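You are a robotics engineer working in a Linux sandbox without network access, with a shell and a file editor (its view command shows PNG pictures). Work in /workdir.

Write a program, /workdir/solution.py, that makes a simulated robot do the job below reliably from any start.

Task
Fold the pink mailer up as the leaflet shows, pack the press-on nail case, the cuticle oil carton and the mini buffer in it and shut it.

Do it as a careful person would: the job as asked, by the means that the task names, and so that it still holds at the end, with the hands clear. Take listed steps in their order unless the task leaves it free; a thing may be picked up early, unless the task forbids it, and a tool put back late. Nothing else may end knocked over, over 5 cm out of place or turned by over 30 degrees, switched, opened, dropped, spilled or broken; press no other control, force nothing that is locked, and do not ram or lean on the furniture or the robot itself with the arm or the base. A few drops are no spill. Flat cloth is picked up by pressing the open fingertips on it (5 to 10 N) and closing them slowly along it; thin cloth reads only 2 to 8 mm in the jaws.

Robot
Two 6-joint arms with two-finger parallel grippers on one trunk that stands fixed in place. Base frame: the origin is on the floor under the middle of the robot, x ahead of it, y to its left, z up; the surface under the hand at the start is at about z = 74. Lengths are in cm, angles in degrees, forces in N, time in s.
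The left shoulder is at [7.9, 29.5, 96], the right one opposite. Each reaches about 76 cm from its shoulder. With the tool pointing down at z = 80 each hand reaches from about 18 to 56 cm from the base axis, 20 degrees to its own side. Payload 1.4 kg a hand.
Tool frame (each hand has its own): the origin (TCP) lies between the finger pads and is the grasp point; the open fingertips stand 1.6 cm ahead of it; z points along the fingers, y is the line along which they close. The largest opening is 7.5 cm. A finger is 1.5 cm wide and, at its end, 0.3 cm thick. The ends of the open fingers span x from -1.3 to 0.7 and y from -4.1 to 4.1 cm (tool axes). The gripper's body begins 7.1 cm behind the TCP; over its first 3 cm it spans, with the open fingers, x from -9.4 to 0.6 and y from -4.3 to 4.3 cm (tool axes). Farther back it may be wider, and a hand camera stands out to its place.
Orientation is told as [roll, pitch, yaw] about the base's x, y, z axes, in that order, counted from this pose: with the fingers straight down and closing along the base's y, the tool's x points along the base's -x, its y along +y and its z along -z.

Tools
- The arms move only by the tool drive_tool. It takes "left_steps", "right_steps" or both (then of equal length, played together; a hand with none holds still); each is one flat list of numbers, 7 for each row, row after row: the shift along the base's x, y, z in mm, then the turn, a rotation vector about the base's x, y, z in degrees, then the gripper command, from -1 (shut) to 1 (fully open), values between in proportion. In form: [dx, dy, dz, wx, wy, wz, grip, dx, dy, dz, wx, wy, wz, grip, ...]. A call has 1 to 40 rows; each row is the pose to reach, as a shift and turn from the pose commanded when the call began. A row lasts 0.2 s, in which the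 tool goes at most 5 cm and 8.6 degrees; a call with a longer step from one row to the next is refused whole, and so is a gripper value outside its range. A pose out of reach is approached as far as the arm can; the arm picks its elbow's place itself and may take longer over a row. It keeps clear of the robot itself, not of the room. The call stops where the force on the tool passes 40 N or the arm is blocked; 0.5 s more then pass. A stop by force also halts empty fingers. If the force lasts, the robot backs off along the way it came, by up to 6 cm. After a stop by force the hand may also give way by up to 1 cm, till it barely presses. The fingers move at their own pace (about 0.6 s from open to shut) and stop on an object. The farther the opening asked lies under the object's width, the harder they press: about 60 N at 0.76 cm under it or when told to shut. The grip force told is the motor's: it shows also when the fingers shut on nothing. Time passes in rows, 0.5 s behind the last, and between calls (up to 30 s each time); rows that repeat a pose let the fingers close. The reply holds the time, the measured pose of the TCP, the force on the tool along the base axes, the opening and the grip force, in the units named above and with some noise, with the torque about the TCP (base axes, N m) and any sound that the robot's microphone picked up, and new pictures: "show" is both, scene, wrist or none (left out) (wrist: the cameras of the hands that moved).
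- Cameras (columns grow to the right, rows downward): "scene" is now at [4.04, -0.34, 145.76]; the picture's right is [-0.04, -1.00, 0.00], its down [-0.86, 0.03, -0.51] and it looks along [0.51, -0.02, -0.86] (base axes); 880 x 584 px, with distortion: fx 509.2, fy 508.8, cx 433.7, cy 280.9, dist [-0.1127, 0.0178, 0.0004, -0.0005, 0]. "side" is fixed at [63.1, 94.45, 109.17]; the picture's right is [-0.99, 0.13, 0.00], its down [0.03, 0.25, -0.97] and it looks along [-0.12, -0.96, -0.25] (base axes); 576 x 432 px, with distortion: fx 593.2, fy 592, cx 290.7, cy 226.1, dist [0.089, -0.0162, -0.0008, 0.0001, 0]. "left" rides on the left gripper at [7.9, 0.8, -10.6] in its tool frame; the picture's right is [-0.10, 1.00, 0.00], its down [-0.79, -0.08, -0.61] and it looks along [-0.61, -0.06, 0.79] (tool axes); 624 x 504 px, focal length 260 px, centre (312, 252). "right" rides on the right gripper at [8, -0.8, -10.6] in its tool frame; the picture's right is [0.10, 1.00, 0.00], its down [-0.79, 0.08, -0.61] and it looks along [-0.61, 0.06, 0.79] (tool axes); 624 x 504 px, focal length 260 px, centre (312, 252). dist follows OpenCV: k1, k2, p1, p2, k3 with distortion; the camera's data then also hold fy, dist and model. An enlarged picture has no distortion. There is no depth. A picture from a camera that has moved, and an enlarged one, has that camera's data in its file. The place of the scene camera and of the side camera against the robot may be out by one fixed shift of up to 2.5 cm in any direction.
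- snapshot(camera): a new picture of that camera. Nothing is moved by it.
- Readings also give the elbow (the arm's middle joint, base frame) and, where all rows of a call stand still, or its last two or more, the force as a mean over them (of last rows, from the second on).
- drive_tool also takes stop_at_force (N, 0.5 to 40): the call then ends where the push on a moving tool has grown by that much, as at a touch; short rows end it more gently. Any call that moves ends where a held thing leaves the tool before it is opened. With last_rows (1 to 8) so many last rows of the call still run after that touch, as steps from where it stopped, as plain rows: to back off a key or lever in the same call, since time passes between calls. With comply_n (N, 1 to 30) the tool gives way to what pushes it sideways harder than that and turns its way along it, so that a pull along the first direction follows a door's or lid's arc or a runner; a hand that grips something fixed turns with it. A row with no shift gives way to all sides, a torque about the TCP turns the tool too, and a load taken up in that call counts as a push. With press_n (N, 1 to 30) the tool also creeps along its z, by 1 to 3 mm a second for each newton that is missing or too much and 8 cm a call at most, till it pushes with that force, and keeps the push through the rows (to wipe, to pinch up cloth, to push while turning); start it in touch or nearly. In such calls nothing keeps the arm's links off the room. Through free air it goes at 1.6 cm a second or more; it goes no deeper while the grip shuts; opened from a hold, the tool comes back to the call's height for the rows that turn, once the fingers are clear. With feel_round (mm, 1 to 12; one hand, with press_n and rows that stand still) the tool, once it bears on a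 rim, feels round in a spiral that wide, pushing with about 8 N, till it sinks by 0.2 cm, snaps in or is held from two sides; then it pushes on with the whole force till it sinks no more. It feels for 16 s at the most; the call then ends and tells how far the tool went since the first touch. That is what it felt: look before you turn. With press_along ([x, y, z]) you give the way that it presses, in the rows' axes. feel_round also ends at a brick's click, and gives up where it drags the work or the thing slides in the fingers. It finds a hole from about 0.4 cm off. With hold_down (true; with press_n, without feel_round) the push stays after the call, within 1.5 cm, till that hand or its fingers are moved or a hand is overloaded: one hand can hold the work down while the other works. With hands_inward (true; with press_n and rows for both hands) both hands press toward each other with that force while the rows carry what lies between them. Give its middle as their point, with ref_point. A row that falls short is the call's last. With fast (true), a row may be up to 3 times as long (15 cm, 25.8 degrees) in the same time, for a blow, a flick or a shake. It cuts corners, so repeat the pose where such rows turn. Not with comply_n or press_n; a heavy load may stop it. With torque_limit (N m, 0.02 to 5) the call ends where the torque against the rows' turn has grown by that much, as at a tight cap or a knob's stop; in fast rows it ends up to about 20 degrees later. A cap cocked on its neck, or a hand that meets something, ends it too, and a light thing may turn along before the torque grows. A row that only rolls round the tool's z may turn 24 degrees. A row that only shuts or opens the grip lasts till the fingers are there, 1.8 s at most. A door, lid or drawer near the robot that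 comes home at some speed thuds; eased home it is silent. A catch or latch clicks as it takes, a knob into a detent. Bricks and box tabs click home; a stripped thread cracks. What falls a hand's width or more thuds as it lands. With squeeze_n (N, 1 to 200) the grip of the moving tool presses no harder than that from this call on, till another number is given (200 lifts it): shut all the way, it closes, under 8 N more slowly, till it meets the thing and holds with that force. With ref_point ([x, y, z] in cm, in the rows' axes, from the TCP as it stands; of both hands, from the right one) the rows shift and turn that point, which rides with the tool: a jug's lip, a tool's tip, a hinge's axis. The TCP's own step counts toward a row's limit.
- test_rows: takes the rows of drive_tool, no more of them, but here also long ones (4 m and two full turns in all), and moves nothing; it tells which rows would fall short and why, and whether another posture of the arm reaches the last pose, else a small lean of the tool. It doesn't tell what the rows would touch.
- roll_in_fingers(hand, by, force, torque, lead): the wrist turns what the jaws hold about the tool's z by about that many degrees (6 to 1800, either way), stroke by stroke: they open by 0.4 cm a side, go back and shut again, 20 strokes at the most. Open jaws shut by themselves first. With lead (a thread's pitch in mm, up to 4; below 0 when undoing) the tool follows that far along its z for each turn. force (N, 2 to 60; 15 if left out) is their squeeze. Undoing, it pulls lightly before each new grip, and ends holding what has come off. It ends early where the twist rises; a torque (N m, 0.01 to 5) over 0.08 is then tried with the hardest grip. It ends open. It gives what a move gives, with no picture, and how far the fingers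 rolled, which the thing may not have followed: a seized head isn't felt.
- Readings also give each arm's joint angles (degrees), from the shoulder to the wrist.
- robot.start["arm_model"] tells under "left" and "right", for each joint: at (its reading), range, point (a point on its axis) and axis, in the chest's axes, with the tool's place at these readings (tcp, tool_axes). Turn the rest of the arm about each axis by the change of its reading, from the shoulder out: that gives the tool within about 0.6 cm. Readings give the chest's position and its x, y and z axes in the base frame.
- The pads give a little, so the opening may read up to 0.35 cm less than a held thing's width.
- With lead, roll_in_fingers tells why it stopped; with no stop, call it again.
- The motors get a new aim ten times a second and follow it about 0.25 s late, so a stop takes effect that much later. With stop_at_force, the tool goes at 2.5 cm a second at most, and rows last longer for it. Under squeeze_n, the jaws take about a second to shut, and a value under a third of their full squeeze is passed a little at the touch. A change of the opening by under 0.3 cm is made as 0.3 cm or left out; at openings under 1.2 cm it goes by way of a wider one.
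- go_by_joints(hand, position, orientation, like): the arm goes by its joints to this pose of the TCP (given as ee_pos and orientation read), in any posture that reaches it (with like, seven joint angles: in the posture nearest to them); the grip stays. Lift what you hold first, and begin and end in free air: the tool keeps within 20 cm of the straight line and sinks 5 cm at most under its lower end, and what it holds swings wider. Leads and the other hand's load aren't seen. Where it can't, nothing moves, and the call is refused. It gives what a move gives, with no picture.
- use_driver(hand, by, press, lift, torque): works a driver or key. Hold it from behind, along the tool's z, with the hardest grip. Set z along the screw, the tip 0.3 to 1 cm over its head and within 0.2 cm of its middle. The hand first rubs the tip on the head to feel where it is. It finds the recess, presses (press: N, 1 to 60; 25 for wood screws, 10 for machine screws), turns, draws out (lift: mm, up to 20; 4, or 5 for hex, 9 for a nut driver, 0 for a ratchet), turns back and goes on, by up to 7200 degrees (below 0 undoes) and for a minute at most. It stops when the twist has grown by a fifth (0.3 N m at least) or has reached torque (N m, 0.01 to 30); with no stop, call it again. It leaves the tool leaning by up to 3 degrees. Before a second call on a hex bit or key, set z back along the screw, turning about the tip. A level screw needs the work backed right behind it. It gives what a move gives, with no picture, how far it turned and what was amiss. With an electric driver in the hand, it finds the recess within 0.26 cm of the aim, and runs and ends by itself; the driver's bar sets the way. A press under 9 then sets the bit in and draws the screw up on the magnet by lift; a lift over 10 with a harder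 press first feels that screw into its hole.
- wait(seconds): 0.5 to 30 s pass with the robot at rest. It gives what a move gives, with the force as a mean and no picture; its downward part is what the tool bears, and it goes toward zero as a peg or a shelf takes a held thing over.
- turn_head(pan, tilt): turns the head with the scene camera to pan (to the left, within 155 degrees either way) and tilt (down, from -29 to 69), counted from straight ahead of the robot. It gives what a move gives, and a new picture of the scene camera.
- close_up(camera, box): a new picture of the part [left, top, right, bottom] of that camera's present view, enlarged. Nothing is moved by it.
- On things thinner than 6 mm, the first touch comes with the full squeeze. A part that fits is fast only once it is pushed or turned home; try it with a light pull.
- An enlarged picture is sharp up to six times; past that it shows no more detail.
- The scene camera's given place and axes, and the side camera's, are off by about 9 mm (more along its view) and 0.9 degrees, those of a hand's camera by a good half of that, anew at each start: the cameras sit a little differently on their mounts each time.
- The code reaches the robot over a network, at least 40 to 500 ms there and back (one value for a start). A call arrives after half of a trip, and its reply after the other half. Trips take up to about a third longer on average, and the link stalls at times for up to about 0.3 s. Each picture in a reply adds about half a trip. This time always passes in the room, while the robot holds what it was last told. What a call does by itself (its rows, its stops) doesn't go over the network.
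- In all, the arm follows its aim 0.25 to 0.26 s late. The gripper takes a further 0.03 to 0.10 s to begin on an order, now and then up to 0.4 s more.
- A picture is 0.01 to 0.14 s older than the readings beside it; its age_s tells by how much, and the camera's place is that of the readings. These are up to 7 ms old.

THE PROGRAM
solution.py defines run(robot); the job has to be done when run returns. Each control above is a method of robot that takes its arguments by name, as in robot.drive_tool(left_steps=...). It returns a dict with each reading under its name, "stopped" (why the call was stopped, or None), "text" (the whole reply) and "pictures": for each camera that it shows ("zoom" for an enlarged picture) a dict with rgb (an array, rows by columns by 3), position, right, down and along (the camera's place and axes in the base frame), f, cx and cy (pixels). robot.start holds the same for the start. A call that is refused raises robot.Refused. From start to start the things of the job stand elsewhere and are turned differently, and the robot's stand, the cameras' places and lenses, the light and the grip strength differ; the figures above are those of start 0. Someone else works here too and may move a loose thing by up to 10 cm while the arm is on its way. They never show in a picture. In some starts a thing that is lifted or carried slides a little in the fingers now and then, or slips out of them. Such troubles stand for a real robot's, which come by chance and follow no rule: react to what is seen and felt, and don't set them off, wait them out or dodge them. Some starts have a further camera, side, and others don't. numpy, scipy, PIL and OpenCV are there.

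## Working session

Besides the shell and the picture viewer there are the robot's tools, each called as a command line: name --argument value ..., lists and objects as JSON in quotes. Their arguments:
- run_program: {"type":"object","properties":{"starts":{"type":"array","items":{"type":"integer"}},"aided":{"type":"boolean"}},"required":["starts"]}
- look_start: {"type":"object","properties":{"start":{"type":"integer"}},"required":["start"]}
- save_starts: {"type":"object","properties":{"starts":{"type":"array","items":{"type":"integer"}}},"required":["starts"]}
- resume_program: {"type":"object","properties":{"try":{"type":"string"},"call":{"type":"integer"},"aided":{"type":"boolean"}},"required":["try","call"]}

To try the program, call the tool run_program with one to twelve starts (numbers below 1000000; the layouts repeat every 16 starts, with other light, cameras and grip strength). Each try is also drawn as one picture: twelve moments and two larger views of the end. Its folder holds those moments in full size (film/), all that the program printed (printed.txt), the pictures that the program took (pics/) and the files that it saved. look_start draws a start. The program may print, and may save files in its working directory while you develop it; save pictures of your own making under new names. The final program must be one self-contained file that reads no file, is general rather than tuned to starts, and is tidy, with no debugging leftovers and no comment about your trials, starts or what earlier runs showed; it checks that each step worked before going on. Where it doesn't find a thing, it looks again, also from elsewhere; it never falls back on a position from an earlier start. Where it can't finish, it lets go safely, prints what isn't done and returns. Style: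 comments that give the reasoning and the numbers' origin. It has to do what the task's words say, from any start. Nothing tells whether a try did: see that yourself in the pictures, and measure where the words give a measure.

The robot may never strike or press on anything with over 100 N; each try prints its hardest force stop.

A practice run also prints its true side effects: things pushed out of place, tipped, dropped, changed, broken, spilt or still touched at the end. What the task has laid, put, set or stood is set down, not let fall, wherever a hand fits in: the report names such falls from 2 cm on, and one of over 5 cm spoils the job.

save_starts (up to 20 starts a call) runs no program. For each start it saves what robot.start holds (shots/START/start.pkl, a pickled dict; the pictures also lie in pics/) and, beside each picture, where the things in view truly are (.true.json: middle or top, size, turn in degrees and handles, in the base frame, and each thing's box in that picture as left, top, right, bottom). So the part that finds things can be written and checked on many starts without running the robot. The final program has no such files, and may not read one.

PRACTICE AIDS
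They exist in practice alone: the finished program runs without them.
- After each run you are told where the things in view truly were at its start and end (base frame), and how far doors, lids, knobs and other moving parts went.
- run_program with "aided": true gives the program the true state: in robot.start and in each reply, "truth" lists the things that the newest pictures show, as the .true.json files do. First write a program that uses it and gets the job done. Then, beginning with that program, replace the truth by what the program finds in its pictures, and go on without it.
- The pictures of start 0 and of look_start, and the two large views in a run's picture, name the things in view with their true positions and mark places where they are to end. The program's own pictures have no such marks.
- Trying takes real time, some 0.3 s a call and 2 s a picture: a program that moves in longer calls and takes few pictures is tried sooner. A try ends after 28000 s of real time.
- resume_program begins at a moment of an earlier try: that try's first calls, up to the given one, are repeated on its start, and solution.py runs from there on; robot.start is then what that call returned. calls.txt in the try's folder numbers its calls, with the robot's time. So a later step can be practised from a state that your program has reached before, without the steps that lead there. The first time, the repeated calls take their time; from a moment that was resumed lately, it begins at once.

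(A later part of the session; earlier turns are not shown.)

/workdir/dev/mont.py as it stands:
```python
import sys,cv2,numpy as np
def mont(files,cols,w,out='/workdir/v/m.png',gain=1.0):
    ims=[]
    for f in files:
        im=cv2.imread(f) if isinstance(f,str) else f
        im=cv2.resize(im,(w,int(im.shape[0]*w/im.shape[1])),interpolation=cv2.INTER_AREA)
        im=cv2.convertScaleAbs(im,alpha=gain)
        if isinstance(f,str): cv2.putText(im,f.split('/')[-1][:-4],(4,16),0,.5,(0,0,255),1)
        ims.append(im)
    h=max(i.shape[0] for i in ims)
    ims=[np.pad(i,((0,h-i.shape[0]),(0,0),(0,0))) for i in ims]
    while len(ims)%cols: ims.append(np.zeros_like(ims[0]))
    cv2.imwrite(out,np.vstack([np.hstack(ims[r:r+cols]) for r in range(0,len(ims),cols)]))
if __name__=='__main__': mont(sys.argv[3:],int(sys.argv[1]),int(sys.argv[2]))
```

```bash
cd /workdir/src; cat c_rig.py g_plan.py
```

```text
# ---------------------------------------------------------------- moving

# Friction stops each joint this far short of its aim (read off aim and arrival in free moves, less a sixth).
SLACK = vec(0.28, 1.15, 0.85, 1.1, 1.0, 0.9)
# How far the joints' readings (degrees) and the head's camera (cm) are usually off, and the noise of a pose that a hand's camera gives.
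USUAL_ERROR, SIGHTING_NOISE = vec(0.5, 0.6, 0.5, 2.7, 1.3, 2.5, 1.2, 1.2, 0.8), vec(0.3, 0.3, 0.3, 0.8, 0.8, 0.8)
HARDEST = 24  # N; with the friction in the readings this stays under the robot's stop at 40
# A pose to reach (None keeps the last), the force of the fingertips there, and the mailer as it then is.
Step = namedtuple('Step', 'p R jaws push mailer', defaults=(None, None, None, ZERO, None))
# A pose as it is commanded, the hand's state with it, and the number of the step that it leads to.
Row = namedtuple('Row', 'p R jaws state step')


def in_small_steps(steps):
    """The same path with a step about every millimetre."""
    path = [steps[0]]
    for a, b in zip(steps, steps[1:]):
        turn, n = rotvec(b.R @ a.R.T), int(10 * norm(b.p - a.p)) + 1
        path += [Step(a.p + k * (b.p - a.p), spin(k * turn) @ a.R, a.jaws + k * (b.jaws - a.jaws), a.push + k * (b.push - a.push),
                      a.mailer.toward(b.mailer.angle, k)) for k in np.arange(1, n + 1) / n]
    return path


class Hand:
    """What is known of one hand. Poses are true ones: readings put right by the joints' bias and by what its camera last saw."""

    def __init__(self, name, reading):
        self.name = name
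        self.bias, self.shift, self.turn = np.zeros(6), np.zeros(3), np.eye(3)
        self.mounts, self.fixes, self.causes = [], np.zeros((0, 6)), np.zeros((0, 9))
        self.read(reading)
        self.jaws = self.opening
        self.resume()

    def read(self, reading):
        turned = Rotation.from_euler('xyz', reading[self.name + '_orientation'], degrees=True).as_matrix()
        self.raw = vec(reading[self.name + '_ee_pos']), turned @ np.diag([-1.0, 1.0, -1.0])
        self.readings = ik(self.name, *self.raw)[0]
        self.opening = reading[self.name + '_opening']
        self.force = vec(reading[self.name + '_ft_force'])

    def resume(self):
        """After a stop the robot's aim is where the hand is."""
        self.joints, self.heading, self.push = self.readings, np.zeros(6), ZERO

    def check_aim(self):
        """Rows count from the last command, so an error in what that was would last. In free air it shows."""
        if norm(self.pose[0] - self.aim[0]) > 1:
            self.joints = self.readings

    def pose_at(self, joints):
        p, R = fk(self.name, joints + self.bias)
        return p + self.shift, self.turn @ R

    @property
    def pose(self):
        return self.pose_at(self.readings)

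    @property
    def aim(self):
        return self.pose_at(self.joints)

    @property
    def state(self):
        return self.joints, self.heading, self.push

    def errors(self):
        """The joints' bias and the head's offset that best explain all that the camera has shown so far."""
        A, y = self.causes, (self.fixes / SIGHTING_NOISE).ravel()
        return np.split(np.linalg.solve(A.T @ A + np.diag(USUAL_ERROR ** -2), A.T @ y), [6])

    def put_right(self, shift, turn):
        p, R = self.pose[0] + shift, turn @ self.pose[1]
        self.fixes = np.vstack([self.fixes, np.r_[p - self.raw[0], rotvec(R @ self.raw[1].T)]])
        self.causes = np.vstack([self.causes, np.c_[slopes(self.name, self.readings), np.eye(6, 3)] / SIGHTING_NOISE[:, None]])
        self.bias = self.errors()[0]
        expected, Q = fk(self.name, self.readings + self.bias)
        self.shift, self.turn = p - expected, R @ Q.T

    def forget_posture(self):
        """What the bias does not explain holds only near the posture in which it was seen."""
        self.shift, self.turn = self.errors()[1], np.eye(3)

    def command(self, p, R, push):
        q = ik(self.name, p - self.shift, self.turn.T @ R)[0] - self.bias
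        self.heading = np.clip(self.heading + (q - self.joints) / 0.15, -1, 1)
        self.joints, self.push = q, push
        return self.commanded()

    def commanded(self):
        """Each joint is led by its slack and by what it yields to the push, so that the hand keeps its pose."""
        q = self.joints + SLACK * self.heading + give(self.name, self.joints, self.push)
        # Where a wrist joint would pass its limit, the whole hand is shifted instead.
        (p, R), (_, Q) = fk(self.name, q), fk(self.name, np.r_[q[:3], np.clip(q[3:], RANGES[3:, 0] + 2, RANGES[3:, 1] - 2)])
        return p + TIP * (R - Q)[:, 2], Q


class Rig:
    """The robot's calls, and the newest readings."""

    def __init__(self, robot):
        self.robot = robot
        self.hands = {name: Hand(name, robot.start) for name in HANDS}
        self.clicks = 0

    def call(self, name, **args):
        try:
            reply = getattr(self.robot, name)(**args)
        except self.robot.Refused as refusal:
            for hand in self.hands.values():
                hand.resume()
            raise Failed(f'the robot refused a call: {refusal}') from refusal
        for hand in self.hands.values():
            if hand.name + '_ee_pos' in reply:
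                hand.read(reply)
        self.clicks += sum(line.count('click') for line in reply['text'].splitlines() if 'heard' in line)
        return reply

    def picture(self, camera):
        return self.call('snapshot', camera=camera)['pictures'][camera]

    def rows(self, hand, steps, stride):
        """Rows through steps, by stride cm a row at most; 3.5 N of push count as a centimetre."""
        rows = [Row(*hand.commanded(), hand.jaws, hand.state, 0)]
        for number, step in enumerate(steps):
            (p, R), push = hand.aim, hand.push
            shift, turn = (ZERO if step.p is None else step.p - p), (ZERO if step.R is None else rotvec(step.R @ R.T))
            hand.jaws = hand.jaws if step.jaws is None else step.jaws
            n = int(max(norm(shift + (step.push - push) / 3.5) / stride, norm(turn) / 7) - 1e-3) + 1
            for k in np.arange(1, n + 1) / n:
                (a, Ra), (b, Rb) = rows[-1][:2], hand.command(p + shift * k, spin(turn * k) @ R, push + (step.push - push) * k)
                w = rotvec(Rb @ Ra.T)
                parts = int(max(norm(b - a) / 4.9, norm(w) / 8.5)) + 1
                rows += [Row(a + (b - a) * j, spin(w * j) @ Ra, hand.jaws, hand.state, number) for j in np.arange(1, parts + 1) / parts]
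        return rows

    def move(self, name, steps, stride=2.5, rest=0, **options):
        hand = self.hands[name]
        rows = self.rows(hand, steps, stride)
        rows += rows[-1:] * rest
        for first in range(0, len(rows) - 1, 40):
            reply = self.drive(name, rows[first:first + 41], **options)
            short = re.search(r'out of reach.*?\(row (\d+): (.*?);', reply['text'])
            if reply['stopped']:
                hand.resume()
                # Card that open jaws lean on counts as held, and the robot stops when it gives way. That is no harm.
                left = re.search(r'row (\d+).*held thing left', reply['stopped'])
                if left and hand.jaws > 0:
                    return self.move(name, steps[rows[first + int(left[1])].step:], stride, rest, **options)
                raise Failed(f"the {name} hand stopped: {reply['stopped']}")
            if short:
                p, R, _, (hand.joints, hand.heading, hand.push), _ = rows[first + int(short[1]) - 1]
                if 'meet' in short[2]:
                    # Right at the robot's guard the next move might be refused too.
                    away = vec(2, 0, 0) if 'body' in short[2] else vec(0, -2 * MIRROR[name], 0)
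                    self.drive(name, [(p, R), (p + away, R, hand.jaws)])
                    hand.joints = hand.joints + ik(name, p + away, R)[0] - ik(name, p, R)[0]
                raise OutOfReach(f'the {name} hand fell short: {short[2]}')

    def drive(self, name, rows, **options):
        """One call, from the pose in the first row through the poses and openings in the others."""
        p0, R0 = rows[0][:2]
        numbers = [float(v) for p, R, jaws, *_ in rows[1:] for v in (*(10 * (p - p0)), *rotvec(R @ R0.T), np.clip(2 * jaws / WIDE - 1, -1, 1))]
        return self.call('drive_tool', **{name + '_steps': numbers}, **options)

    def go(self, name, p=None, R=None, jaws=None, push=ZERO, **options):
        self.move(name, [Step(p, R, jaws, push)], **options)

    def follow(self, name, steps, pace=1.3, most=4.5, finger=ZERO):
        """Work along a path against a load that is only roughly known. Gives the mailer as far as it was bent.

        The aim gains a pace with each call, but in the direction that the path has where the lagging hand truly is.
        If only one finger works, its side is given, so that the jaws may open or close on the way.
        """
        hand, path = self.hands[name], in_small_steps(steps)
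        P = vec([step.p + fingertip(step.R, step.jaws, finger) for step in path])
        along = np.r_[0, np.cumsum(norm(np.diff(P, axis=0)))]
        tangents, i, lag, force, aside = unit(np.gradient(P, axis=0)), 0, 0.0, 0.0, np.zeros(3)
        while along[-1] - along[i] > 0.25 and lag < most and norm(hand.push) < HARDEST - 0.1:
            k = min(np.searchsorted(along, along[i] + pace), len(P) - 1)
            soft, ahead = compliance(name, ik(name, path[k].p, path[k].R)[0]), tangents[k]
            # The arm is far stiffer in some directions, so the push that would undo a lag is kept within 30 degrees of the path.
            way = np.linalg.solve(soft, ahead)
            way = ahead + at_most(way / (way @ ahead) - ahead, 0.58)
            push = at_most(path[k].push + force * way + at_most(np.linalg.solve(soft, aside), 8), HARDEST)
            try:
                self.move(name, [path[k]._replace(push=push)], stride=0.7)
            except OutOfReach:
                lag = most
            tip = hand.pose[0] + fingertip(hand.pose[1], hand.opening, finger)
            i += np.argmin(norm(P[i:k + 25] - tip))
            behind = max(along[k] - along[i], 0.3) if k == len(P) - 1 else along[k] - along[i]
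            lag, force, aside = lag + behind, force + behind / (ahead @ soft @ way), aside + 0.6 * (P[i] - tip)
            aside = at_most(aside - tangents[i] * (aside @ tangents[i]), 2.5)
        return path[i].mailer

    def settle(self, name, step, within=0.2, tries=2):
        """Add what the hand still lacks of a pose to its aim. More than friction explains is a touch, and is left."""
        hand = self.hands[name]
        for _ in range(tries):
            p, R = hand.pose
            error = rotvec(step.R @ R.T)
            if norm(step.p - p) > 1.3 or (norm(step.p - p) < within and norm(error) < 2.5):
                break
            self.go(name, hand.aim[0] + 0.9 * (step.p - p), spin(0.7 * error) @ hand.aim[1], push=hand.push)


# ---------------------------------------------------------------- planning

ROOMY = 2.5                                      # more clearance than this is no better
CHEST = vec(-50, -50, 78.5), vec(17.1, 50, 86.4)  # the plate under the arms, and the centimetre round it that the robot guards
TRUNK = vec(-50, -7, 0), vec(8.5, 7, 80)          # the column under it
PARKED = {name: fk(name, vec(-25, 0, 75, 68, 90, 0)) for name in HANDS}  # high at the sides, out of the head's view
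# A hand is steered by its fingertips, so a gap counts for more there than at the wrist. They may touch what they work on.
WORTH = np.r_[np.interp(BALLS[:, 2], (-8, 1.6), (1, 3)), np.ones(9)]
BULK = np.flatnonzero(np.r_[(BALLS[:, 3] > 1) | (BALLS[:, 2] > 1), np.ones(9)])  # the balls that can meet the other arm
AT_WORK = np.r_[np.where(BALLS[:, 2] > -3, 9, 0), np.zeros(9)]
PINCHING = np.where(np.arange(len(WORTH)) < FINGER_BALLS, 9, 0)


def ball_gaps(X, r, Y, s):
    """The least gap between each set of balls X[i] and the balls Y."""
    squares = dot(X, X)[..., None] + dot(Y, Y) - 2 * X @ Y.T
    return (np.sqrt(np.maximum(squares, 0)) - s - r[:, None]).min((-1, -2))


def worry(room):
    """The cost of a clearance. Added up, these costs keep one narrow place from excusing another."""
    return 3 * np.exp(-np.clip(room, -9, 9) / 1.5)


def brace(steps):
    """A hand that presses the mailer down also pushes against half of the other's level push, or it would be dragged along."""
    return -0.5 * np.reshape([step.push + 0 * step.p for step in steps[2:]], (-1, 3)).mean(0) * (1, 1, 0)


class Space:
    """Where an arm may be: inside its limits, and clear of robot, table, mailer and whatever else stands there."""

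    def __init__(self):
        self.table, self.things, self.loads, self.cramped = None, {}, {}, []
        self.bias = {name: np.zeros(6) for name in HANDS}

    def commanded(self, hand, P, R, push):
        """The joint angles that the robot is asked for. It is these that it keeps in range and clear of itself."""
        q = ik(hand, P, R)[0] - self.bias[hand]
        return q + give(hand, q, push + 0 * P)

    def bulk(self, hand, P, R, jaws, push):
        X, r, _ = body(hand, *fk(hand, self.commanded(hand, P, R, push)), jaws)
        return np.float32(X[:, BULK]), np.float32(r[BULK])

    def reach(self, hand, P, R, push=ZERO):
        """The room to the joints' limits, 5 degrees to the centimetre."""
        room = (ik(hand, P, R, self.bias[hand])[1] - 3) / 5
        if push.any():
            q = self.commanded(hand, P, R, 1.2 * push)
            room = np.minimum(room, np.minimum(q - RANGES[:, 0], RANGES[:, 1] - q).min(-1) / 5 + 1.5)
        return room

    def gap(self, X, mailer, way=None):
        """How far points are from the table, the mailer and the low things. Panels that lie flat are part of the table."""
        gaps = {name: mailer.gap(name, X) for name in PANELS if mailer.outline(name)[:, 2].max() > TABLE + 0.7}
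        gaps.update({name: thing.gap(X) for name, thing in self.things.items()}, table=X[..., 2] - TABLE)
        return np.min([gap + (way.allowance(name) if way else 0) for name, gap in gaps.items()], 0)

    def room(self, hand, P, R, jaws, mailer, way=None, other=None):
        """The clearance of poses in cm."""
        X, r, _ = body(hand, P, R, jaws)
        near, far = self.gap(X, mailer, way), np.minimum(box_gap(X, *CHEST), self.table.gap(X))
        room = np.minimum(np.minimum((near - r) * WORTH, far - r).min(-1), self.reach(hand, P, R))
        if hand in self.loads:
            room = np.minimum(room, 1.5 * self.gap(P[:, None] + self.loads[hand] @ np.swapaxes(R, -1, -2), mailer).min(-1))
        return room if other is None else np.minimum(room, ball_gaps(X, r, *other) - 1)

    def rate(self, hand, steps, way, other=None):
        """The least clearance along the steps for each of the choices that they hold."""
        room = np.minimum(np.min([self.reach(hand, step.p, step.R, step.push) for step in steps], 0), ROOMY)
        for step in steps:
            i = np.flatnonzero(room > -0.5)
            room[i] = np.minimum(room[i], self.room(hand, step.p[i], step.R[i], step.jaws, step.mailer, way, other))
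            if step.push.any():
                X, r = self.bulk(hand, step.p[i], step.R[i], step.jaws, (1.2 * step.push + 0 * step.p)[i])
                room[i] = np.minimum(room[i], (box_gap(X, *CHEST) - r).min(-1) - 0.3)
        return room

    def route(self, hand, start, goal, jaws, mailer, other):
        """Poses that lead from one pose to another through free air, and their least clearance."""
        def lifted(pose, rise, back):
            p, R = pose
            return [(p + rise * k * (UP * (1 - back) - R[:, 2] * back), R) for k in (.25, .5, .75, 1)]
        lifts = [(0, 0), (4, 0), (4, 1), (9, 0), (9, 1)]
        vias = list(product((0, 6, 13, 22), (0, 0.35, 0.75), (0, 22)))
        parked, best = ik(hand, *PARKED[hand])[0], None
        for first, last, (rise, inward, swing) in sorted(product(lifts, lifts, vias), key=lambda c: c[0][0] + c[1][0] + c[2] @ vec(1, 25, 0.5)):
            up, down = lifted(start, *first), lifted(goal, *last)[::-1]
            a, b = ik(hand, *up[-1])[0], ik(hand, *down[0])[0]
            p, R = fk(hand, (a + b) / 2 * (1 - inward) + parked * inward + swing * np.eye(6)[0])
            via, k = ik(hand, p + rise * UP, R)[0], np.linspace(0, 1, 2 + int(np.abs(b - a).max() / 7 + rise / 2 + 10 * inward))[:, None]
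            poses = up + list(zip(*fk(hand, a + (b - a) * k + 4 * k * (1 - k) * (via - (a + b) / 2)))) + down + [goal]
            P, R = map(np.array, zip(*poses))
            room = self.room(hand, P, R, jaws, mailer, None, other)
            # The ends are as close to things as the work needs; from there the clearance has to grow.
            wanted = np.min([np.full(len(P), 2.0)] + [room[i] + 0.3 * norm(P - P[i]) for i in (0, -1)], 0)
            lack = (wanted - room).max() + max(0.0, min(room[0], 0) - room.min())
            if best is None or lack < best[0] - 0.1:
                best = lack, poses, room.min() - min(room[0], 0)
            if best[0] < 0.25:
                break
        return best[1:]


def turns(out, leans, tilts, twists):
    """Tool axes in the mailer's frame, and a cost: leaning toward out and along the crease, closing along out."""
    out = vec(*out, 0)
    lean, tilt, twist = vec(list(product(leans, tilts, twists))).T
    along = np.cross(UP, out)
    R = spin(np.outer(lean, along)) @ spin(np.outer(tilt, out)) @ spin(np.outer(twist, UP)) @ axes(-UP, along)
    return R, np.abs(lean - leans[0]) / 80 + np.abs(tilt) / 80 + np.abs(wrap(twist, 180)) / 200


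def leaning(leans, headings=8, rolls=12):
    """Tool axes that lean by these angles in every direction and are rolled every way, and their leans."""
    lean, heading, roll = vec([c for c in product(leans, np.arange(headings) * 360 / headings, np.arange(rolls) * 360 / rolls)
                               if c[0] or not c[1]]).T
    return spin(arm_plane(heading)[0] * lean[:, None]) @ spin(np.outer(roll, UP)) @ axes(-UP, vec(1, 0, 0)), lean


class Way:
    """A piece of work and the ways to do it. steps(mailer, turn, spot) gives its poses, for one choice or for many.

    held_for is the number of steps that need the other hand's hold, and after is a way that the same hand takes first.
    """

    def __init__(self, steps, turned, spots, touching=(), pinched=None, cost=0.0, held_for=None, after=None):
        self.steps, self.touching, self.pinched, self.held_for, self.after = steps, touching, pinched, held_for, after
        self.turn, self.cost = np.repeat(turned[0], len(spots), 0), np.add.outer(turned[1], cost + np.zeros(len(spots))).ravel()
        self.spot = np.tile(vec(spots), (len(turned[0]), 1))

    def allowance(self, name):
        return PINCHING if name == self.pinched else AT_WORK * (name in self.touching)


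class Plan:
    """One way, the hand that takes it, and the other hand's hold."""

    def __init__(self, way, i, hand, hold, room, score):
        self.way, self.i, self.hand, self.hold, self.room, self.score = way, i, hand, hold, room, score

    def steps(self, mailer):
        return list(self.way.steps(mailer, self.way.turn[self.i], self.way.spot[self.i]))


def alone(space, mailer, way, hand, other=None, like=None):
    """The best way for one hand beside the balls of the other arm, with the tool turned much like a given one."""
    steps = list(way.steps(mailer, way.turn, way.spot))
    room = space.rate(hand, steps, way, other)
    score = -worry(room) - way.cost - (0 if like is None else norm(rotvec(steps[0].R @ like.T)) / 60)
    i = np.argmax(np.where(room > 0, score, room - 99))
    return Plan(way, i, hand, None, room[i], score[i])


def hold_options(space, mailer, holds, hand, states, held):
    """The holds that have room in all these states of the mailer, cheapest first: cost, room, way, number, pose, jaws and push."""
    options = []
    for hold in holds:
        if hold.after and alone(space, mailer, hold.after, hand).room < 0.5:
            continue
        first, second, *_, last = hold.steps(mailer, hold.turn, hold.spot)
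        room = space.rate(hand, [first, second] + [last._replace(mailer=state) for state in states], hold)
        cost = hold.cost + worry(room) - 0.8 * (np.arange(len(room)) == held.i if held and held.way is hold and held.hand == hand else 0)
        options += [(cost[j], room[j], hold, j, last.p[j], last.R[j], last.jaws, last.push) for j in np.flatnonzero(room > -0.5)]
    return sorted(options, key=lambda option: option[0])[:400]


def choose(space, mailer, ways, holds, held=None):
    """The best pair of a way to work and a hold for the other hand. held is a hold that a hand has already."""
    best = None

    def beats(cost):
        return -cost > (best.score + 0.03 if best else -99)
    for way, hand in product(ways, HANDS):
        steps = list(way.steps(mailer, way.turn, way.spot))
        room = space.rate(hand, steps, way)
        cost, steps = way.cost + worry(room), steps[:way.held_for]
        order = [i for i in np.argsort(cost) if room[i] > -0.5 and beats(cost[i])]
        # The cheapest choices are much alike, and may all be in the holder's way.
        order = order[:15] + order[15:215:1 + len(order[15:215]) // 45]
        if order and not holds:
            best = Plan(way, order[0], hand, None, room[order[0]], -cost[order[0]])
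        options = order and hold_options(space, mailer, holds, OTHER[hand], [steps[k].mailer for k in (0, len(steps) // 2, -1)], held)
        if not options:
            continue
        costs, rooms, kinds, numbers, P, R, jaws, pushes = map(np.array, zip(*options))
        # The arms have to stay apart both as they are and as they are commanded.
        holder = [space.bulk(OTHER[hand], P, R, jaws, led * (pushes + brace(steps) * (pushes[:, 2:] < -15))) for led in (0, 1)]
        for i in order:
            j = np.flatnonzero(beats(costs + cost[i] + worry(4)))
            if len(j):
                *poses, push = map(np.array, zip(*[(step.p[i], step.R[i], step.jaws, (step.push + 0 * step.p)[i]) for step in steps]))
                gaps = np.min([ball_gaps(Y[j], r, space.bulk(hand, *poses, led * push)[0].reshape(-1, 3), np.tile(r, len(steps))) - 1.2 - 0.8 * led
                               for led, (Y, r) in enumerate(holder)], 0)
                total = cost[i] + costs[j] + worry(np.minimum(gaps - 1, 4))
                k = np.argmin(total)
                if beats(total[k]):
                    hold = Plan(kinds[j[k]], numbers[j[k]], OTHER[hand], None, rooms[j[k]], 0)
                    best = Plan(way, i, hand, hold, min(room[i], hold.room, gaps[k]), -total[k])
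    return best
```

```bash
cd /workdir/src; cat lg; echo; cat tt; echo; ./lg 125_start27 627 | cut -c1-260 | head -60
```

```text
#!/bin/bash
# lg RUN [from [to]] : log without routine looks
awk -v a=${2:-0} -v b=${3:-99999} '{n=($1=="=="||$1==">>")?$2:$1; if(n+0>0)m=n+0} m>=a&&m<=b' /workdir/runs/$1/log.txt | grep -vE "^[0-9]+ (feel|look . by[01]\.. [^~{]*$)" | sed -E 's/ hand out of reach.*row [0-9]+://; s/ by([0-9.]+) \[[^]]*\]\[[^]]*\]/ \1/; s/ d\[[^]]*\]-?[0-2]( |$)/ /; s/(PLAN [a-z_]+ [-0-9.]+ .) .*(\| .).*/\1\2/; s/\(([0-9]+)s, t=[0-9]+\)/\1s/' | sed -E 's/ (top|inner)[RL]~90.[0-9]+//g' | cut -c1-${W:-150}

#!/bin/bash
W=${W:-150} ./tr $1 $2 $3 | sed -E 's/\] \[[^]]*\] push/] p/; s/tip//; s/ p\[-?0 -?0 -?0\]//' | grep -v '^$'

627 goods tray[-18.2 28.7 0]60
== 627 bend the tuck flap 2380s
627 SLIDE [37.4 -8.4 -90.3] [40 0 -170] [4 -8.6] front
629 look r 1.0 front~90/89 
632 grip front 0.2
638 stock {y=-0.8 yaw=-169}
638 SLIDE [37.6 -0.7 -169.4] [40 0 -170] [6.5 -8.6] front
640 look l 0.4 front~90/89 
644 grip front 0.2
650 stock {x=39.2}
650 PLAN carry 1.1 r| l
652 look l 0.4 front~90/89 
656 grip front 0.2
659 look r 1.3 lid~-62/-64 tuck~0/1 {y=-0.1 TILT 3}
663 grip tuck 0.23
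673 measure r 0.6 lid~-56/-54 tuck~68/70 wingR~81/85 wingL~97/89 {lid=-54 tuck=70 TILT 2}
== 673 shut the lid 2541s
673 PLAN tuck_in 1.3 r| l
675 look r 0.1 lid~-61/-66 tuck~66/66 wingL~97/89 {lid=-66 tuck=66 TILT 2}
677-681 follow tuck 136/66 [-0.1 2.1 2.6] {lid=-44 TILT 3}
687 measure r 1.3 lid~0/4 tuck~140/66 wingL~97/89 {front=90 lid=4 y=1.3}
Trying to shut the lid: the mailer does not look as it should.
While getting clear: the mailer does not look as it should.
While getting clear: the mailer does not look as it should.
While getting clear: the mailer does not look as it should.
The mailer is folded, packed and shut.
```

```bash
cd /workdir/runs; for s in 16 18 25 27 28 30 31; do ls 125_start$s/film/ | tail -3 | tr '\n' ' '; echo; done; ls 125_start27/pics | tail -20 | tr '\n' ' '
```

```text
09_1948s.png 10_1954s.png 11_1962s.png 
09_928s.png 10_1054s.png 11_1188s.png 
09_1491s.png 10_1588s.png 11_1635s.png 
09_1368s.png 10_1464s.png 11_1471s.png 
09_1407s.png 10_1511s.png 11_1552s.png 
09_1084s.png 10_1233s.png 11_1347s.png 
09_1552s.png 10_1654s.png 11_1665s.png 
728_zoom.json 728_zoom.png 729_right.json 729_right.png 746_scene.json 746_scene.png 747_zoom.json 747_zoom.png 748_scene.json 748_scene.png 749_zoom.json 749_zoom.png 750_scene.json 750_scene.png 751_zoom.json 751_zoom.png 752_scene.json 752_scene.png 753_zoom.json 753_zoom.png 
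```

```bash
cd /workdir/runs; f() { ls $1/pics/*_zoom.png | tail -1; }; python3 /workdir/dev/mont.py 4 450 $(f 125_start16) $(f 125_start18) $(f 125_start25) $(f 125_start27) $(f 125_start28) $(f 125_start30) $(f 125_start31); cd ../src; W=190 ./tt 125_start27 687 705
```

```text
688 r [-1.1 3.4 11.8] lag[-0.9 0.6 1.3] p[0 -2 -4] F[4 5 -0] o3.39
689 r [-1.3 1.5 11] lag[-0.6 0.6 1.3] p[-0 -1 -4] F[4 5 -0] o3.39
690 r [-1.9 -0.2 10.2] lag[-0.1 0.7 0.6] p[0 -1 -3] F[3 7 1] o3.39
691 r [-1.9 -0.4 10] lag[-0.1 -0.4 -0.3] p[0 -1 -3] F[5 10 3] o4.06
692 r [-1.8 -0.8 9] lag[-0.1 -0.8 -0.5] p[0 -1 -3] F[6 10 5] o4.44
693 r [-2.3 -1.3 9.1] lag[0.3 -1 -2] p[0 -0 -3] F[5 10 8] o4.99
694 r [-2.4 -2.1 8.6] lag[0.4 -0.9 -0.8] p[0 -1 -3] F[-4 -6 4] o5.45
695 r [-1.5 -2.8 8] lag[-0.5 -0.5 1.1] p[0 -1 -3] F[-5 -5 -1] o5.48
696 r [-1.2 -2.8 8.2] lag[-0.7 -0.5 1] p[-0 -1 -4] F[-4 -3 1] o5.48
697 r [-1.5 -3 7.4] lag[-0.4 0.6 -0.3] p[-0 -0 -7] F[8 4 11] o3.04
698 r [-2.1 -3.3 7.1] lag[0.1 0.8 -0.6] p[-0 0 -9] F[4 4 11] o3.07
699 r [-3.1 -3.9 7.1] lag[1.1 -0.1 -0.6] p[0 0 -10] F[3 5 12] o0.0
700 r [-3 -2.8 6.7] lag[1 -1.1 -0.2] p[0 0 -21] F[2 4 24] o0.0
701 r [-3.4 -2 17.1] lag[0.4 -0.7 0.6] F[-1 0 -3] o0.0
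702 r [7.6 45.6 37.5] lag[0 0.3 -0] F[0 -2 -6] o7.51
```

View /workdir/v/m.png

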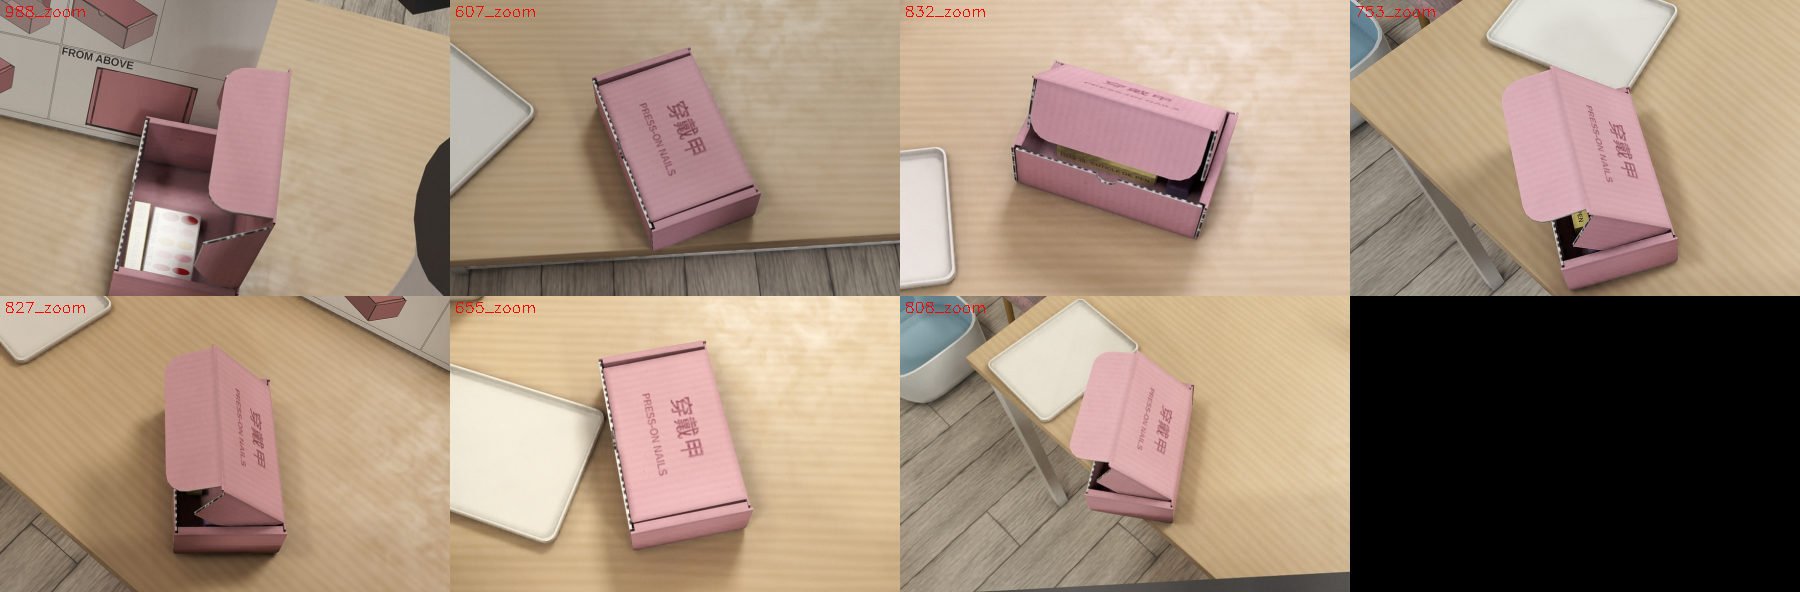

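```bash
cd /workdir/src; for a in "18 526 560" "30 565 600" "31 723 752" "28 657 690" "25 649 684" "16 770 822"; do set -- $a; echo "#### $1"; ./lg 125_start$1 $2 $3 | grep -E "follow|measure|Trying|PLAN|stock"; n=$(./lg 125_start$1 $2 $3 | grep measure | head -1 | cut -d' ' -f1); W=190 ./tt 125_start$1 $((n-6)) $((n+14)) | grep -v "o7.5"; done
```

```text
#### 18
526 measure r 0.6 lid~-55/-56 tuck~70/71 wingR~90/89 wingL~85/88 {lid=-56 tuck=71 TILT 2}
526 PLAN tuck_in 2.5 r| l
530-535 follow tuck 136/138 [-1.2 3.6 3.5] {front=86 back=91 lid=-49 tuck=138}
541 measure r 0.4 lid~-14/-16 {front=89 lid=-16 tuck=142 x=38.4 y=-6.4}
558 stock lid~89/91 tuck~95/88 {lid=91 tuck=88 y=-5.7}
520 r [0.2 15.8 11.1] lag[0.1 -0.1 -0.4] F[3 0 -3] o0.21
521 r [0.1 15.3 13.1] lag[0.1 -0.1 -0.3] F[1 -1 -3] o0.21
522 r [0.1 14.7 14.8] lag[0.1 -0.1 -0.2] F[-0 -1 -4] o0.21
523 r [0.5 14.5 14.4] lag[-0.3 0.1 0.2] F[1 -0 -4] o4.53
524 r [4 13 19.1] lag[0.4 -0 -0.5] F[-5 1 1] o4.53
527 r [-0.1 19.1 15.8] lag[0.1 -0.2 0.3] F[3 -5 0] o5.04
529 r [0.1 16.4 14.7] lag[-0.1 0.2 0.3] F[-5 7 -1] o5.04
530 r [0 16.7 14.8] lag[-0.1 0.1 0.4] F[-2 3 -3] o5.04
531 r [0.4 15.3 13.7] lag[-0.4 0.1 0.3] p[-0 -2 -1] F[-3 8 0] o5.04
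532 r [0.4 14 13.3] lag[-0.4 -0.1 -0.2] p[-0 -3 -3] F[-2 10 4] o5.07
533 r [0.1 12.3 14.1] lag[-0.1 0.4 -0.9] p[-2 -5 -4] F[-1 6 3] o3.78
534 r [-0.1 11 12.8] lag[0.1 0.6 -0.4] p[-3 -5 -5] F[-1 4 3] o3.39
536 r [0 5.3 14.6] lag[-0 1.2 0.1] p[0 -3 -3] F[-1 2 -2] o3.42
537 l [-3.7 -5.9 2.3] lag[-0.1 0.2 0.1] F[3 -5 1] o3.0
538 l [-2.5 -5.9 8] lag[0.2 -0 0.1] F[-1 -1 -3] o3.0
#### 30
565 stock lid~-21/-25 tuck~51/55 {lid=-25 x=36.9 y=-2.4}
565 PLAN tuck_in 1.6 r| l
577-582 follow tuck 136/138 [-0.7 2 6] {front=85 lid=-20 tuck=138}
588 measure r 0.5 lid~-15/-15 {front=89 lid=-15 tuck=141}
583 r [-1.8 6 14.2] lag[-0.2 0.5 0.4] p[0 -1 -3] F[5 3 1] o3.31
584 l [-3.7 -6.2 2.5] lag[-0.2 0 0.1] F[-0 1 2] o3.01
585 l [-2.5 -6.5 8.3] lag[0.1 -0 0] F[0 -1 -3] o3.01
589 r [-1.6 2.9 13.6] lag[-0.3 1 0.8] p[-0 -2 -4] F[5 3 -1] o3.32
590 r [-1.6 0.7 12.3] lag[-0.4 0.9 1.1] p[0 -1 -4] F[5 5 1] o3.34
591 r [-1.8 -1.1 10.9] lag[-0.2 0.7 0.9] p[-0 -1 -3] F[5 10 0] o3.32
592 r [-1.8 -1.7 10.3] lag[-0.2 0.2 0.3] p[0 -1 -3] F[6 10 1] o3.34
593 r [-1.8 -2.4 9] lag[-0.2 0 0.4] p[-0 -1 -3] F[6 10 2] o3.34
594 r [-1.7 -2.9 7.7] lag[-0.2 -0.2 0.2] p[0 -0 -3] F[5 10 3] o3.88
595 r [-1.5 -3.3 7.8] lag[-0.4 -0.3 0.7] p[0 -1 -3] F[-5 -6 2] o4.27
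596 r [-1.6 -3.4 8.8] lag[-0.4 -0.4 0.6] p[-0 -1 -3] F[-5 -5 1] o4.24
597 r [-1.6 -3.4 8.3] lag[-0.4 -0.5 0.9] p[0 -1 -4] F[-6 -3 1] o4.22
598 r [-1.1 -3.3 6.9] lag[-0.8 0.2 0.1] p[0 -0 -7] F[6 4 11] o1.8
599 r [-1.2 -3.3 6.6] lag[-0.8 0.2 -0.2] p[-0 0 -9] F[6 3 13] o1.82
600 r [-1.1 -3 6.6] lag[-0.8 -1 -0.2] p[-0 0 -10] F[6 6 14] o0.0
601 r [-0.8 -2.5 5.9] lag[-1.2 -1.4 0.5] p[0 0 -25] F[3 2 28] o0.0
602 r [-0.8 -2.3 16.3] lag[0 -0.2 0.5] F[-1 1 -4] o0.0
#### 31
723 measure r 0.7 lid~-54/-55 tuck~61/69 wingR~92/87 wingL~66/84 {back=90 lid=-55 tuck=69 TILT 4}
723 PLAN tuck_in 1.8 r| l
728-733 follow tuck 136/64 [-0.3 2.3 3.2] {lid=-44 TILT 4}
739 measure r 0.8 lid~0/-7 tuck~140/56 {lid=-7 tuck=56 x=38.2 y=-3.4 yaw=-179}
Trying to shut the lid: the mailer does not look as it should.
717 r [0.3 16.2 11.1] lag[-0.1 -0.6 -0.3] F[-3 -2 -2] o0.2
718 r [0.2 15.6 13] lag[-0.1 -0.4 -0.1] F[-1 0 -4] o0.2
719 r [0.2 14.7 14.8] lag[-0 -0.2 -0] F[-0 -1 -5] o0.2
720 r [0.3 14.6 14.7] lag[-0.2 -0.1 0.1] F[0 -1 -4] o4.54
721 r [4.2 13.3 18.8] lag[0 -0.4 -0.1] F[-0 2 -4] o4.54
724 r [-0.2 19.1 16.3] lag[0.2 -0.3 0] F[-0 1 3] o5.03
726 r [0.5 17.2 14.4] lag[-0.5 -0.3 0.2] F[-3 4 -1] o5.03
727 r [-0.4 17.1 14.7] lag[-0.1 -0.4 0.1] F[6 -3 2] o5.03
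728 r [-0.1 16.9 14.7] lag[-0 -0.3 0] F[5 -4 1] o5.03
729 r [0.4 15.5 13.3] lag[-0.4 0.1 0.4] p[0 -2 -1] F[-4 6 -1] o5.03
730 r [0.3 14.2 13.4] lag[-0.3 -0.2 -0.5] p[-0 -3 -3] F[-1 8 3] o4.76
731 r [0.1 12.6 14.4] lag[-0.1 0.4 -1.5] p[-2 -5 -4] F[-1 8 6] o3.79
732 r [0.6 11.4 10.4] lag[-0.6 0.6 1.7] p[-5 -8 -8] F[-0 2 3] o3.38
734 r [0.7 6.9 14.2] lag[-0.6 -0.4 0.4] p[-0 -3 -3] F[5 5 1] o3.37
735 l [-3.8 -5.8 2.2] lag[-0.1 0.1 0.2] F[1 -0 3] o2.99
736 l [-2.3 -6.2 7.7] lag[-0.1 0.1 0.4] F[-0 -0 -3] o2.99
#### 28
657 measure r 0.5 lid~-54/-54 tuck~73/69 wingR~88/86 wingL~69/86 {lid=-54 tuck=69 TILT 3}
657 PLAN tuck_in 2.5 r| l
662-668 follow tuck 136/65 [-0.6 1 2.9] {lid=-44 y=-3.8 TILT 1}
674 measure r 0.9 lid~0/-3 tuck~132/62 wingR~93/86 wingL~53/86 {lid=-3 tuck=62 y=-2.6 yaw=-176}
651 r [-0.3 15.6 11.3] lag[0 -0.3 -0.2] F[-5 -3 -1] o0.22
652 r [-0.3 15 13.3] lag[0.1 -0.1 -0.2] F[0 0 -3] o0.22
653 r [-0.3 14.4 15.2] lag[0.1 0 -0.1] F[1 0 -4] o0.22
654 r [-0.2 14.1 14.9] lag[-0.1 0.3 0.1] F[-0 -1 -3] o4.46
655 r [3.9 12.7 19] lag[0.1 0.1 -0.1] F[-0 2 -3] o4.46
658 r [0 18.6 16] lag[-0 -0 0.4] F[-1 2 3] o4.97
660 r [0.4 17.5 14] lag[-0.4 -0.3 0.1] F[-2 3 0] o4.97
661 r [-0.3 17.2 14.1] lag[-0 -0.3 0.3] F[3 0 2] o4.97
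662 r [0.1 17.1 14.1] lag[-0.1 -0.1 0.4] F[-5 3 -2] o4.97
663 r [0.5 15.6 12.9] lag[-0.5 0.2 0.4] p[-0 -2 -1] F[0 3 4] o4.97
664 r [0.2 14.5 12.7] lag[-0.2 -0.4 -0.1] p[-0 -2 -3] F[2 8 8] o4.72
665 r [-0.1 13 13.8] lag[0.1 0.1 -1.1] p[-1 -5 -3] F[-1 8 5] o3.71
666 r [-0.2 11.7 14.4] lag[0.2 0.3 -2.4] p[-3 -7 -6] F[5 9 14] o3.49
667 r [-0 11.2 11.6] lag[0 0.8 0.3] p[-6 -9 -11] F[-1 1 3] o3.42
669 r [0.9 6.1 13.8] lag[-0.8 0.4 0.8] p[-0 -3 -3] F[5 4 -1] o3.42
670 l [-3.3 -7.1 2.4] lag[-0.1 0.4 -0] F[-4 3 -1] o2.99
671 l [-2.1 -7 7.9] lag[0.2 0.1 0.2] F[0 -2 -4] o3.02
#### 25
649 measure r 0.8 lid~-55/-55 tuck~71/70 wingR~87/87 wingL~80/82 {lid=-55 tuck=70 TILT 1}
649 PLAN tuck_in 2.5 r| l
654-659 follow tuck 136/138 [1.1 3.6 5.9] {back=91 lid=-48 tuck=138}
665 measure r 0.2 lid~-14/-17 {lid=-17 tuck=144 x=38.8}
Trying to shut the lid: the lid did not go down.
643 r [0.1 15.7 11] lag[-0 -0.2 -0.1] F[1 0 -3] o0.22
644 r [0.1 15.3 13] lag[-0 -0.2 -0] F[0 0 -3] o0.19
645 r [0.1 14.7 14.9] lag[-0 -0.2 -0] F[2 0 -4] o0.19
646 r [0.2 14.4 14.7] lag[-0.2 0 0.1] F[-0 0 -2] o4.49
647 r [3.8 12.7 19.3] lag[0.4 0.1 -0.5] F[-5 0 1] o4.49
650 r [0 19.1 15.9] lag[-0.1 -0.2 0.3] F[3 -4 1] o4.99
652 r [0.7 16.5 15.1] lag[-0.6 -0 0.1] F[-5 5 -1] o4.99
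653 r [-0.2 16.7 15] lag[-0.4 -0.2 0.2] F[-4 5 -1] o4.99
654 r [0 16.5 14.9] lag[-0.4 -0.2 0.3] F[-3 3 -2] o4.99
655 r [0.4 15.1 13.8] lag[-0.4 0.2 0.4] p[-0 -2 -1] F[-2 7 -0] o4.99
656 r [0.4 13.9 13.6] lag[-0.4 -0.3 -0.4] p[-0 -3 -3] F[0 9 4] o4.7
657 r [0.3 12.2 14.5] lag[-0.3 0.5 -1.2] p[-2 -5 -4] F[-1 9 6] o3.84
658 r [-0.3 10.8 13.2] lag[0.3 0.8 -0.7] p[-4 -6 -7] F[1 4 6] o3.46
660 r [0.2 5.3 14.5] lag[-0.2 1.1 0.1] p[0 -3 -3] F[1 1 -2] o3.41
661 l [-3.5 -6.2 1.8] lag[0 0.3 0.3] F[2 -5 1] o3.0
662 l [-2.4 -6.1 7.4] lag[0.4 0.1 0.5] F[-1 -1 -3] o3.0
663 l [-15.3 -48.3 37.4] lag[0 -0.3 0] F[-1 1 -2] o7.44
#### 16
770 stock lid~-58/-58 tuck~75/73 {lid=-58 tuck=73 wingR=70 yaw=-179}
781 stock {lid=-61 y=-3.5 yaw=-172}
781 PLAN tuck_in 1.3 r| l
793-798 follow tuck 136/139 [-0.5 4.2 6] {lid=-53 tuck=139 TILT 3}
804 measure r 1.9 lid~-10/-10 {lid=-10}
Trying to shut the lid: the lid did not go down.
799 r [-2 5.2 14.4] lag[0 1.2 0.3] p[-0 -3 -3] F[4 2 0] o3.33
800 l [-4.2 -6.2 3] lag[-0 0.1 -0.1] F[-5 5 -1] o2.99
801 l [-2.5 -6.7 8.4] lag[-0.1 0.2 0.3] F[-1 -1 -4] o2.99
802 l [-5.2 -48.9 37.5] lag[-0.1 -0.1 -0.1] F[-2 0 -1] o7.45
805 r [-1.4 2.5 13.9] lag[-0.6 1.4 0.9] p[-0 -2 -4] F[5 3 1] o3.3
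806 r [-1.9 1.2 13.2] lag[-0.1 0.4 0.8] p[-0 -1 -4] F[4 7 1] o3.33
807 r [-2.7 -1 13] lag[0.7 0.4 -0.8] p[0 -1 -3] F[2 7 5] o3.37
808 r [-2.5 -0.7 13] lag[0.5 -1 -1.9] p[0 -1 -3] F[3 11 9] o3.4
809 r [-2.4 -0.5 13.1] lag[0.4 -2.1 -3.3] p[0 -1 -3] F[4 12 13] o3.43
810 r [-2.6 -1 13.1] lag[0.6 -2.2 -4.7] p[0 -0 -3] F[4 12 15] o3.6
811 r [-3 -3.1 12.4] lag[0.9 -0.7 -3.5] p[0 -1 -3] F[-1 -2 13] o3.84
812 r [-3.7 -3.8 13.7] lag[1.6 -0.2 -4.1] p[-0 -1 -3] F[-1 -3 14] o3.77
813 r [-4.6 -4.5 14.7] lag[2.4 0.4 -5.3] p[-0 -1 -4] F[1 -2 11] o3.77
814 r [-6.1 -5.1 14] lag[4 1.8 -6.8] p[-0 -0 -7] F[7 7 27] o1.5
815 r [-6.3 -7.1 13.7] lag[4.1 3.7 -7] p[0 0 -9] F[3 2 22] o1.56
816 r [-6.3 -6.9 13.5] lag[4.1 2.8 -6.9] p[-0 0 -10] F[2 3 24] o0.78
817 r [-6.6 -7.1 14.4] lag[4.4 3 -7.7] F[-1 0 16] o0.78
818 r [-6.9 -7.2 15.3] lag[0.2 0.1 -0.9] F[3 5 -2] o0.71
```

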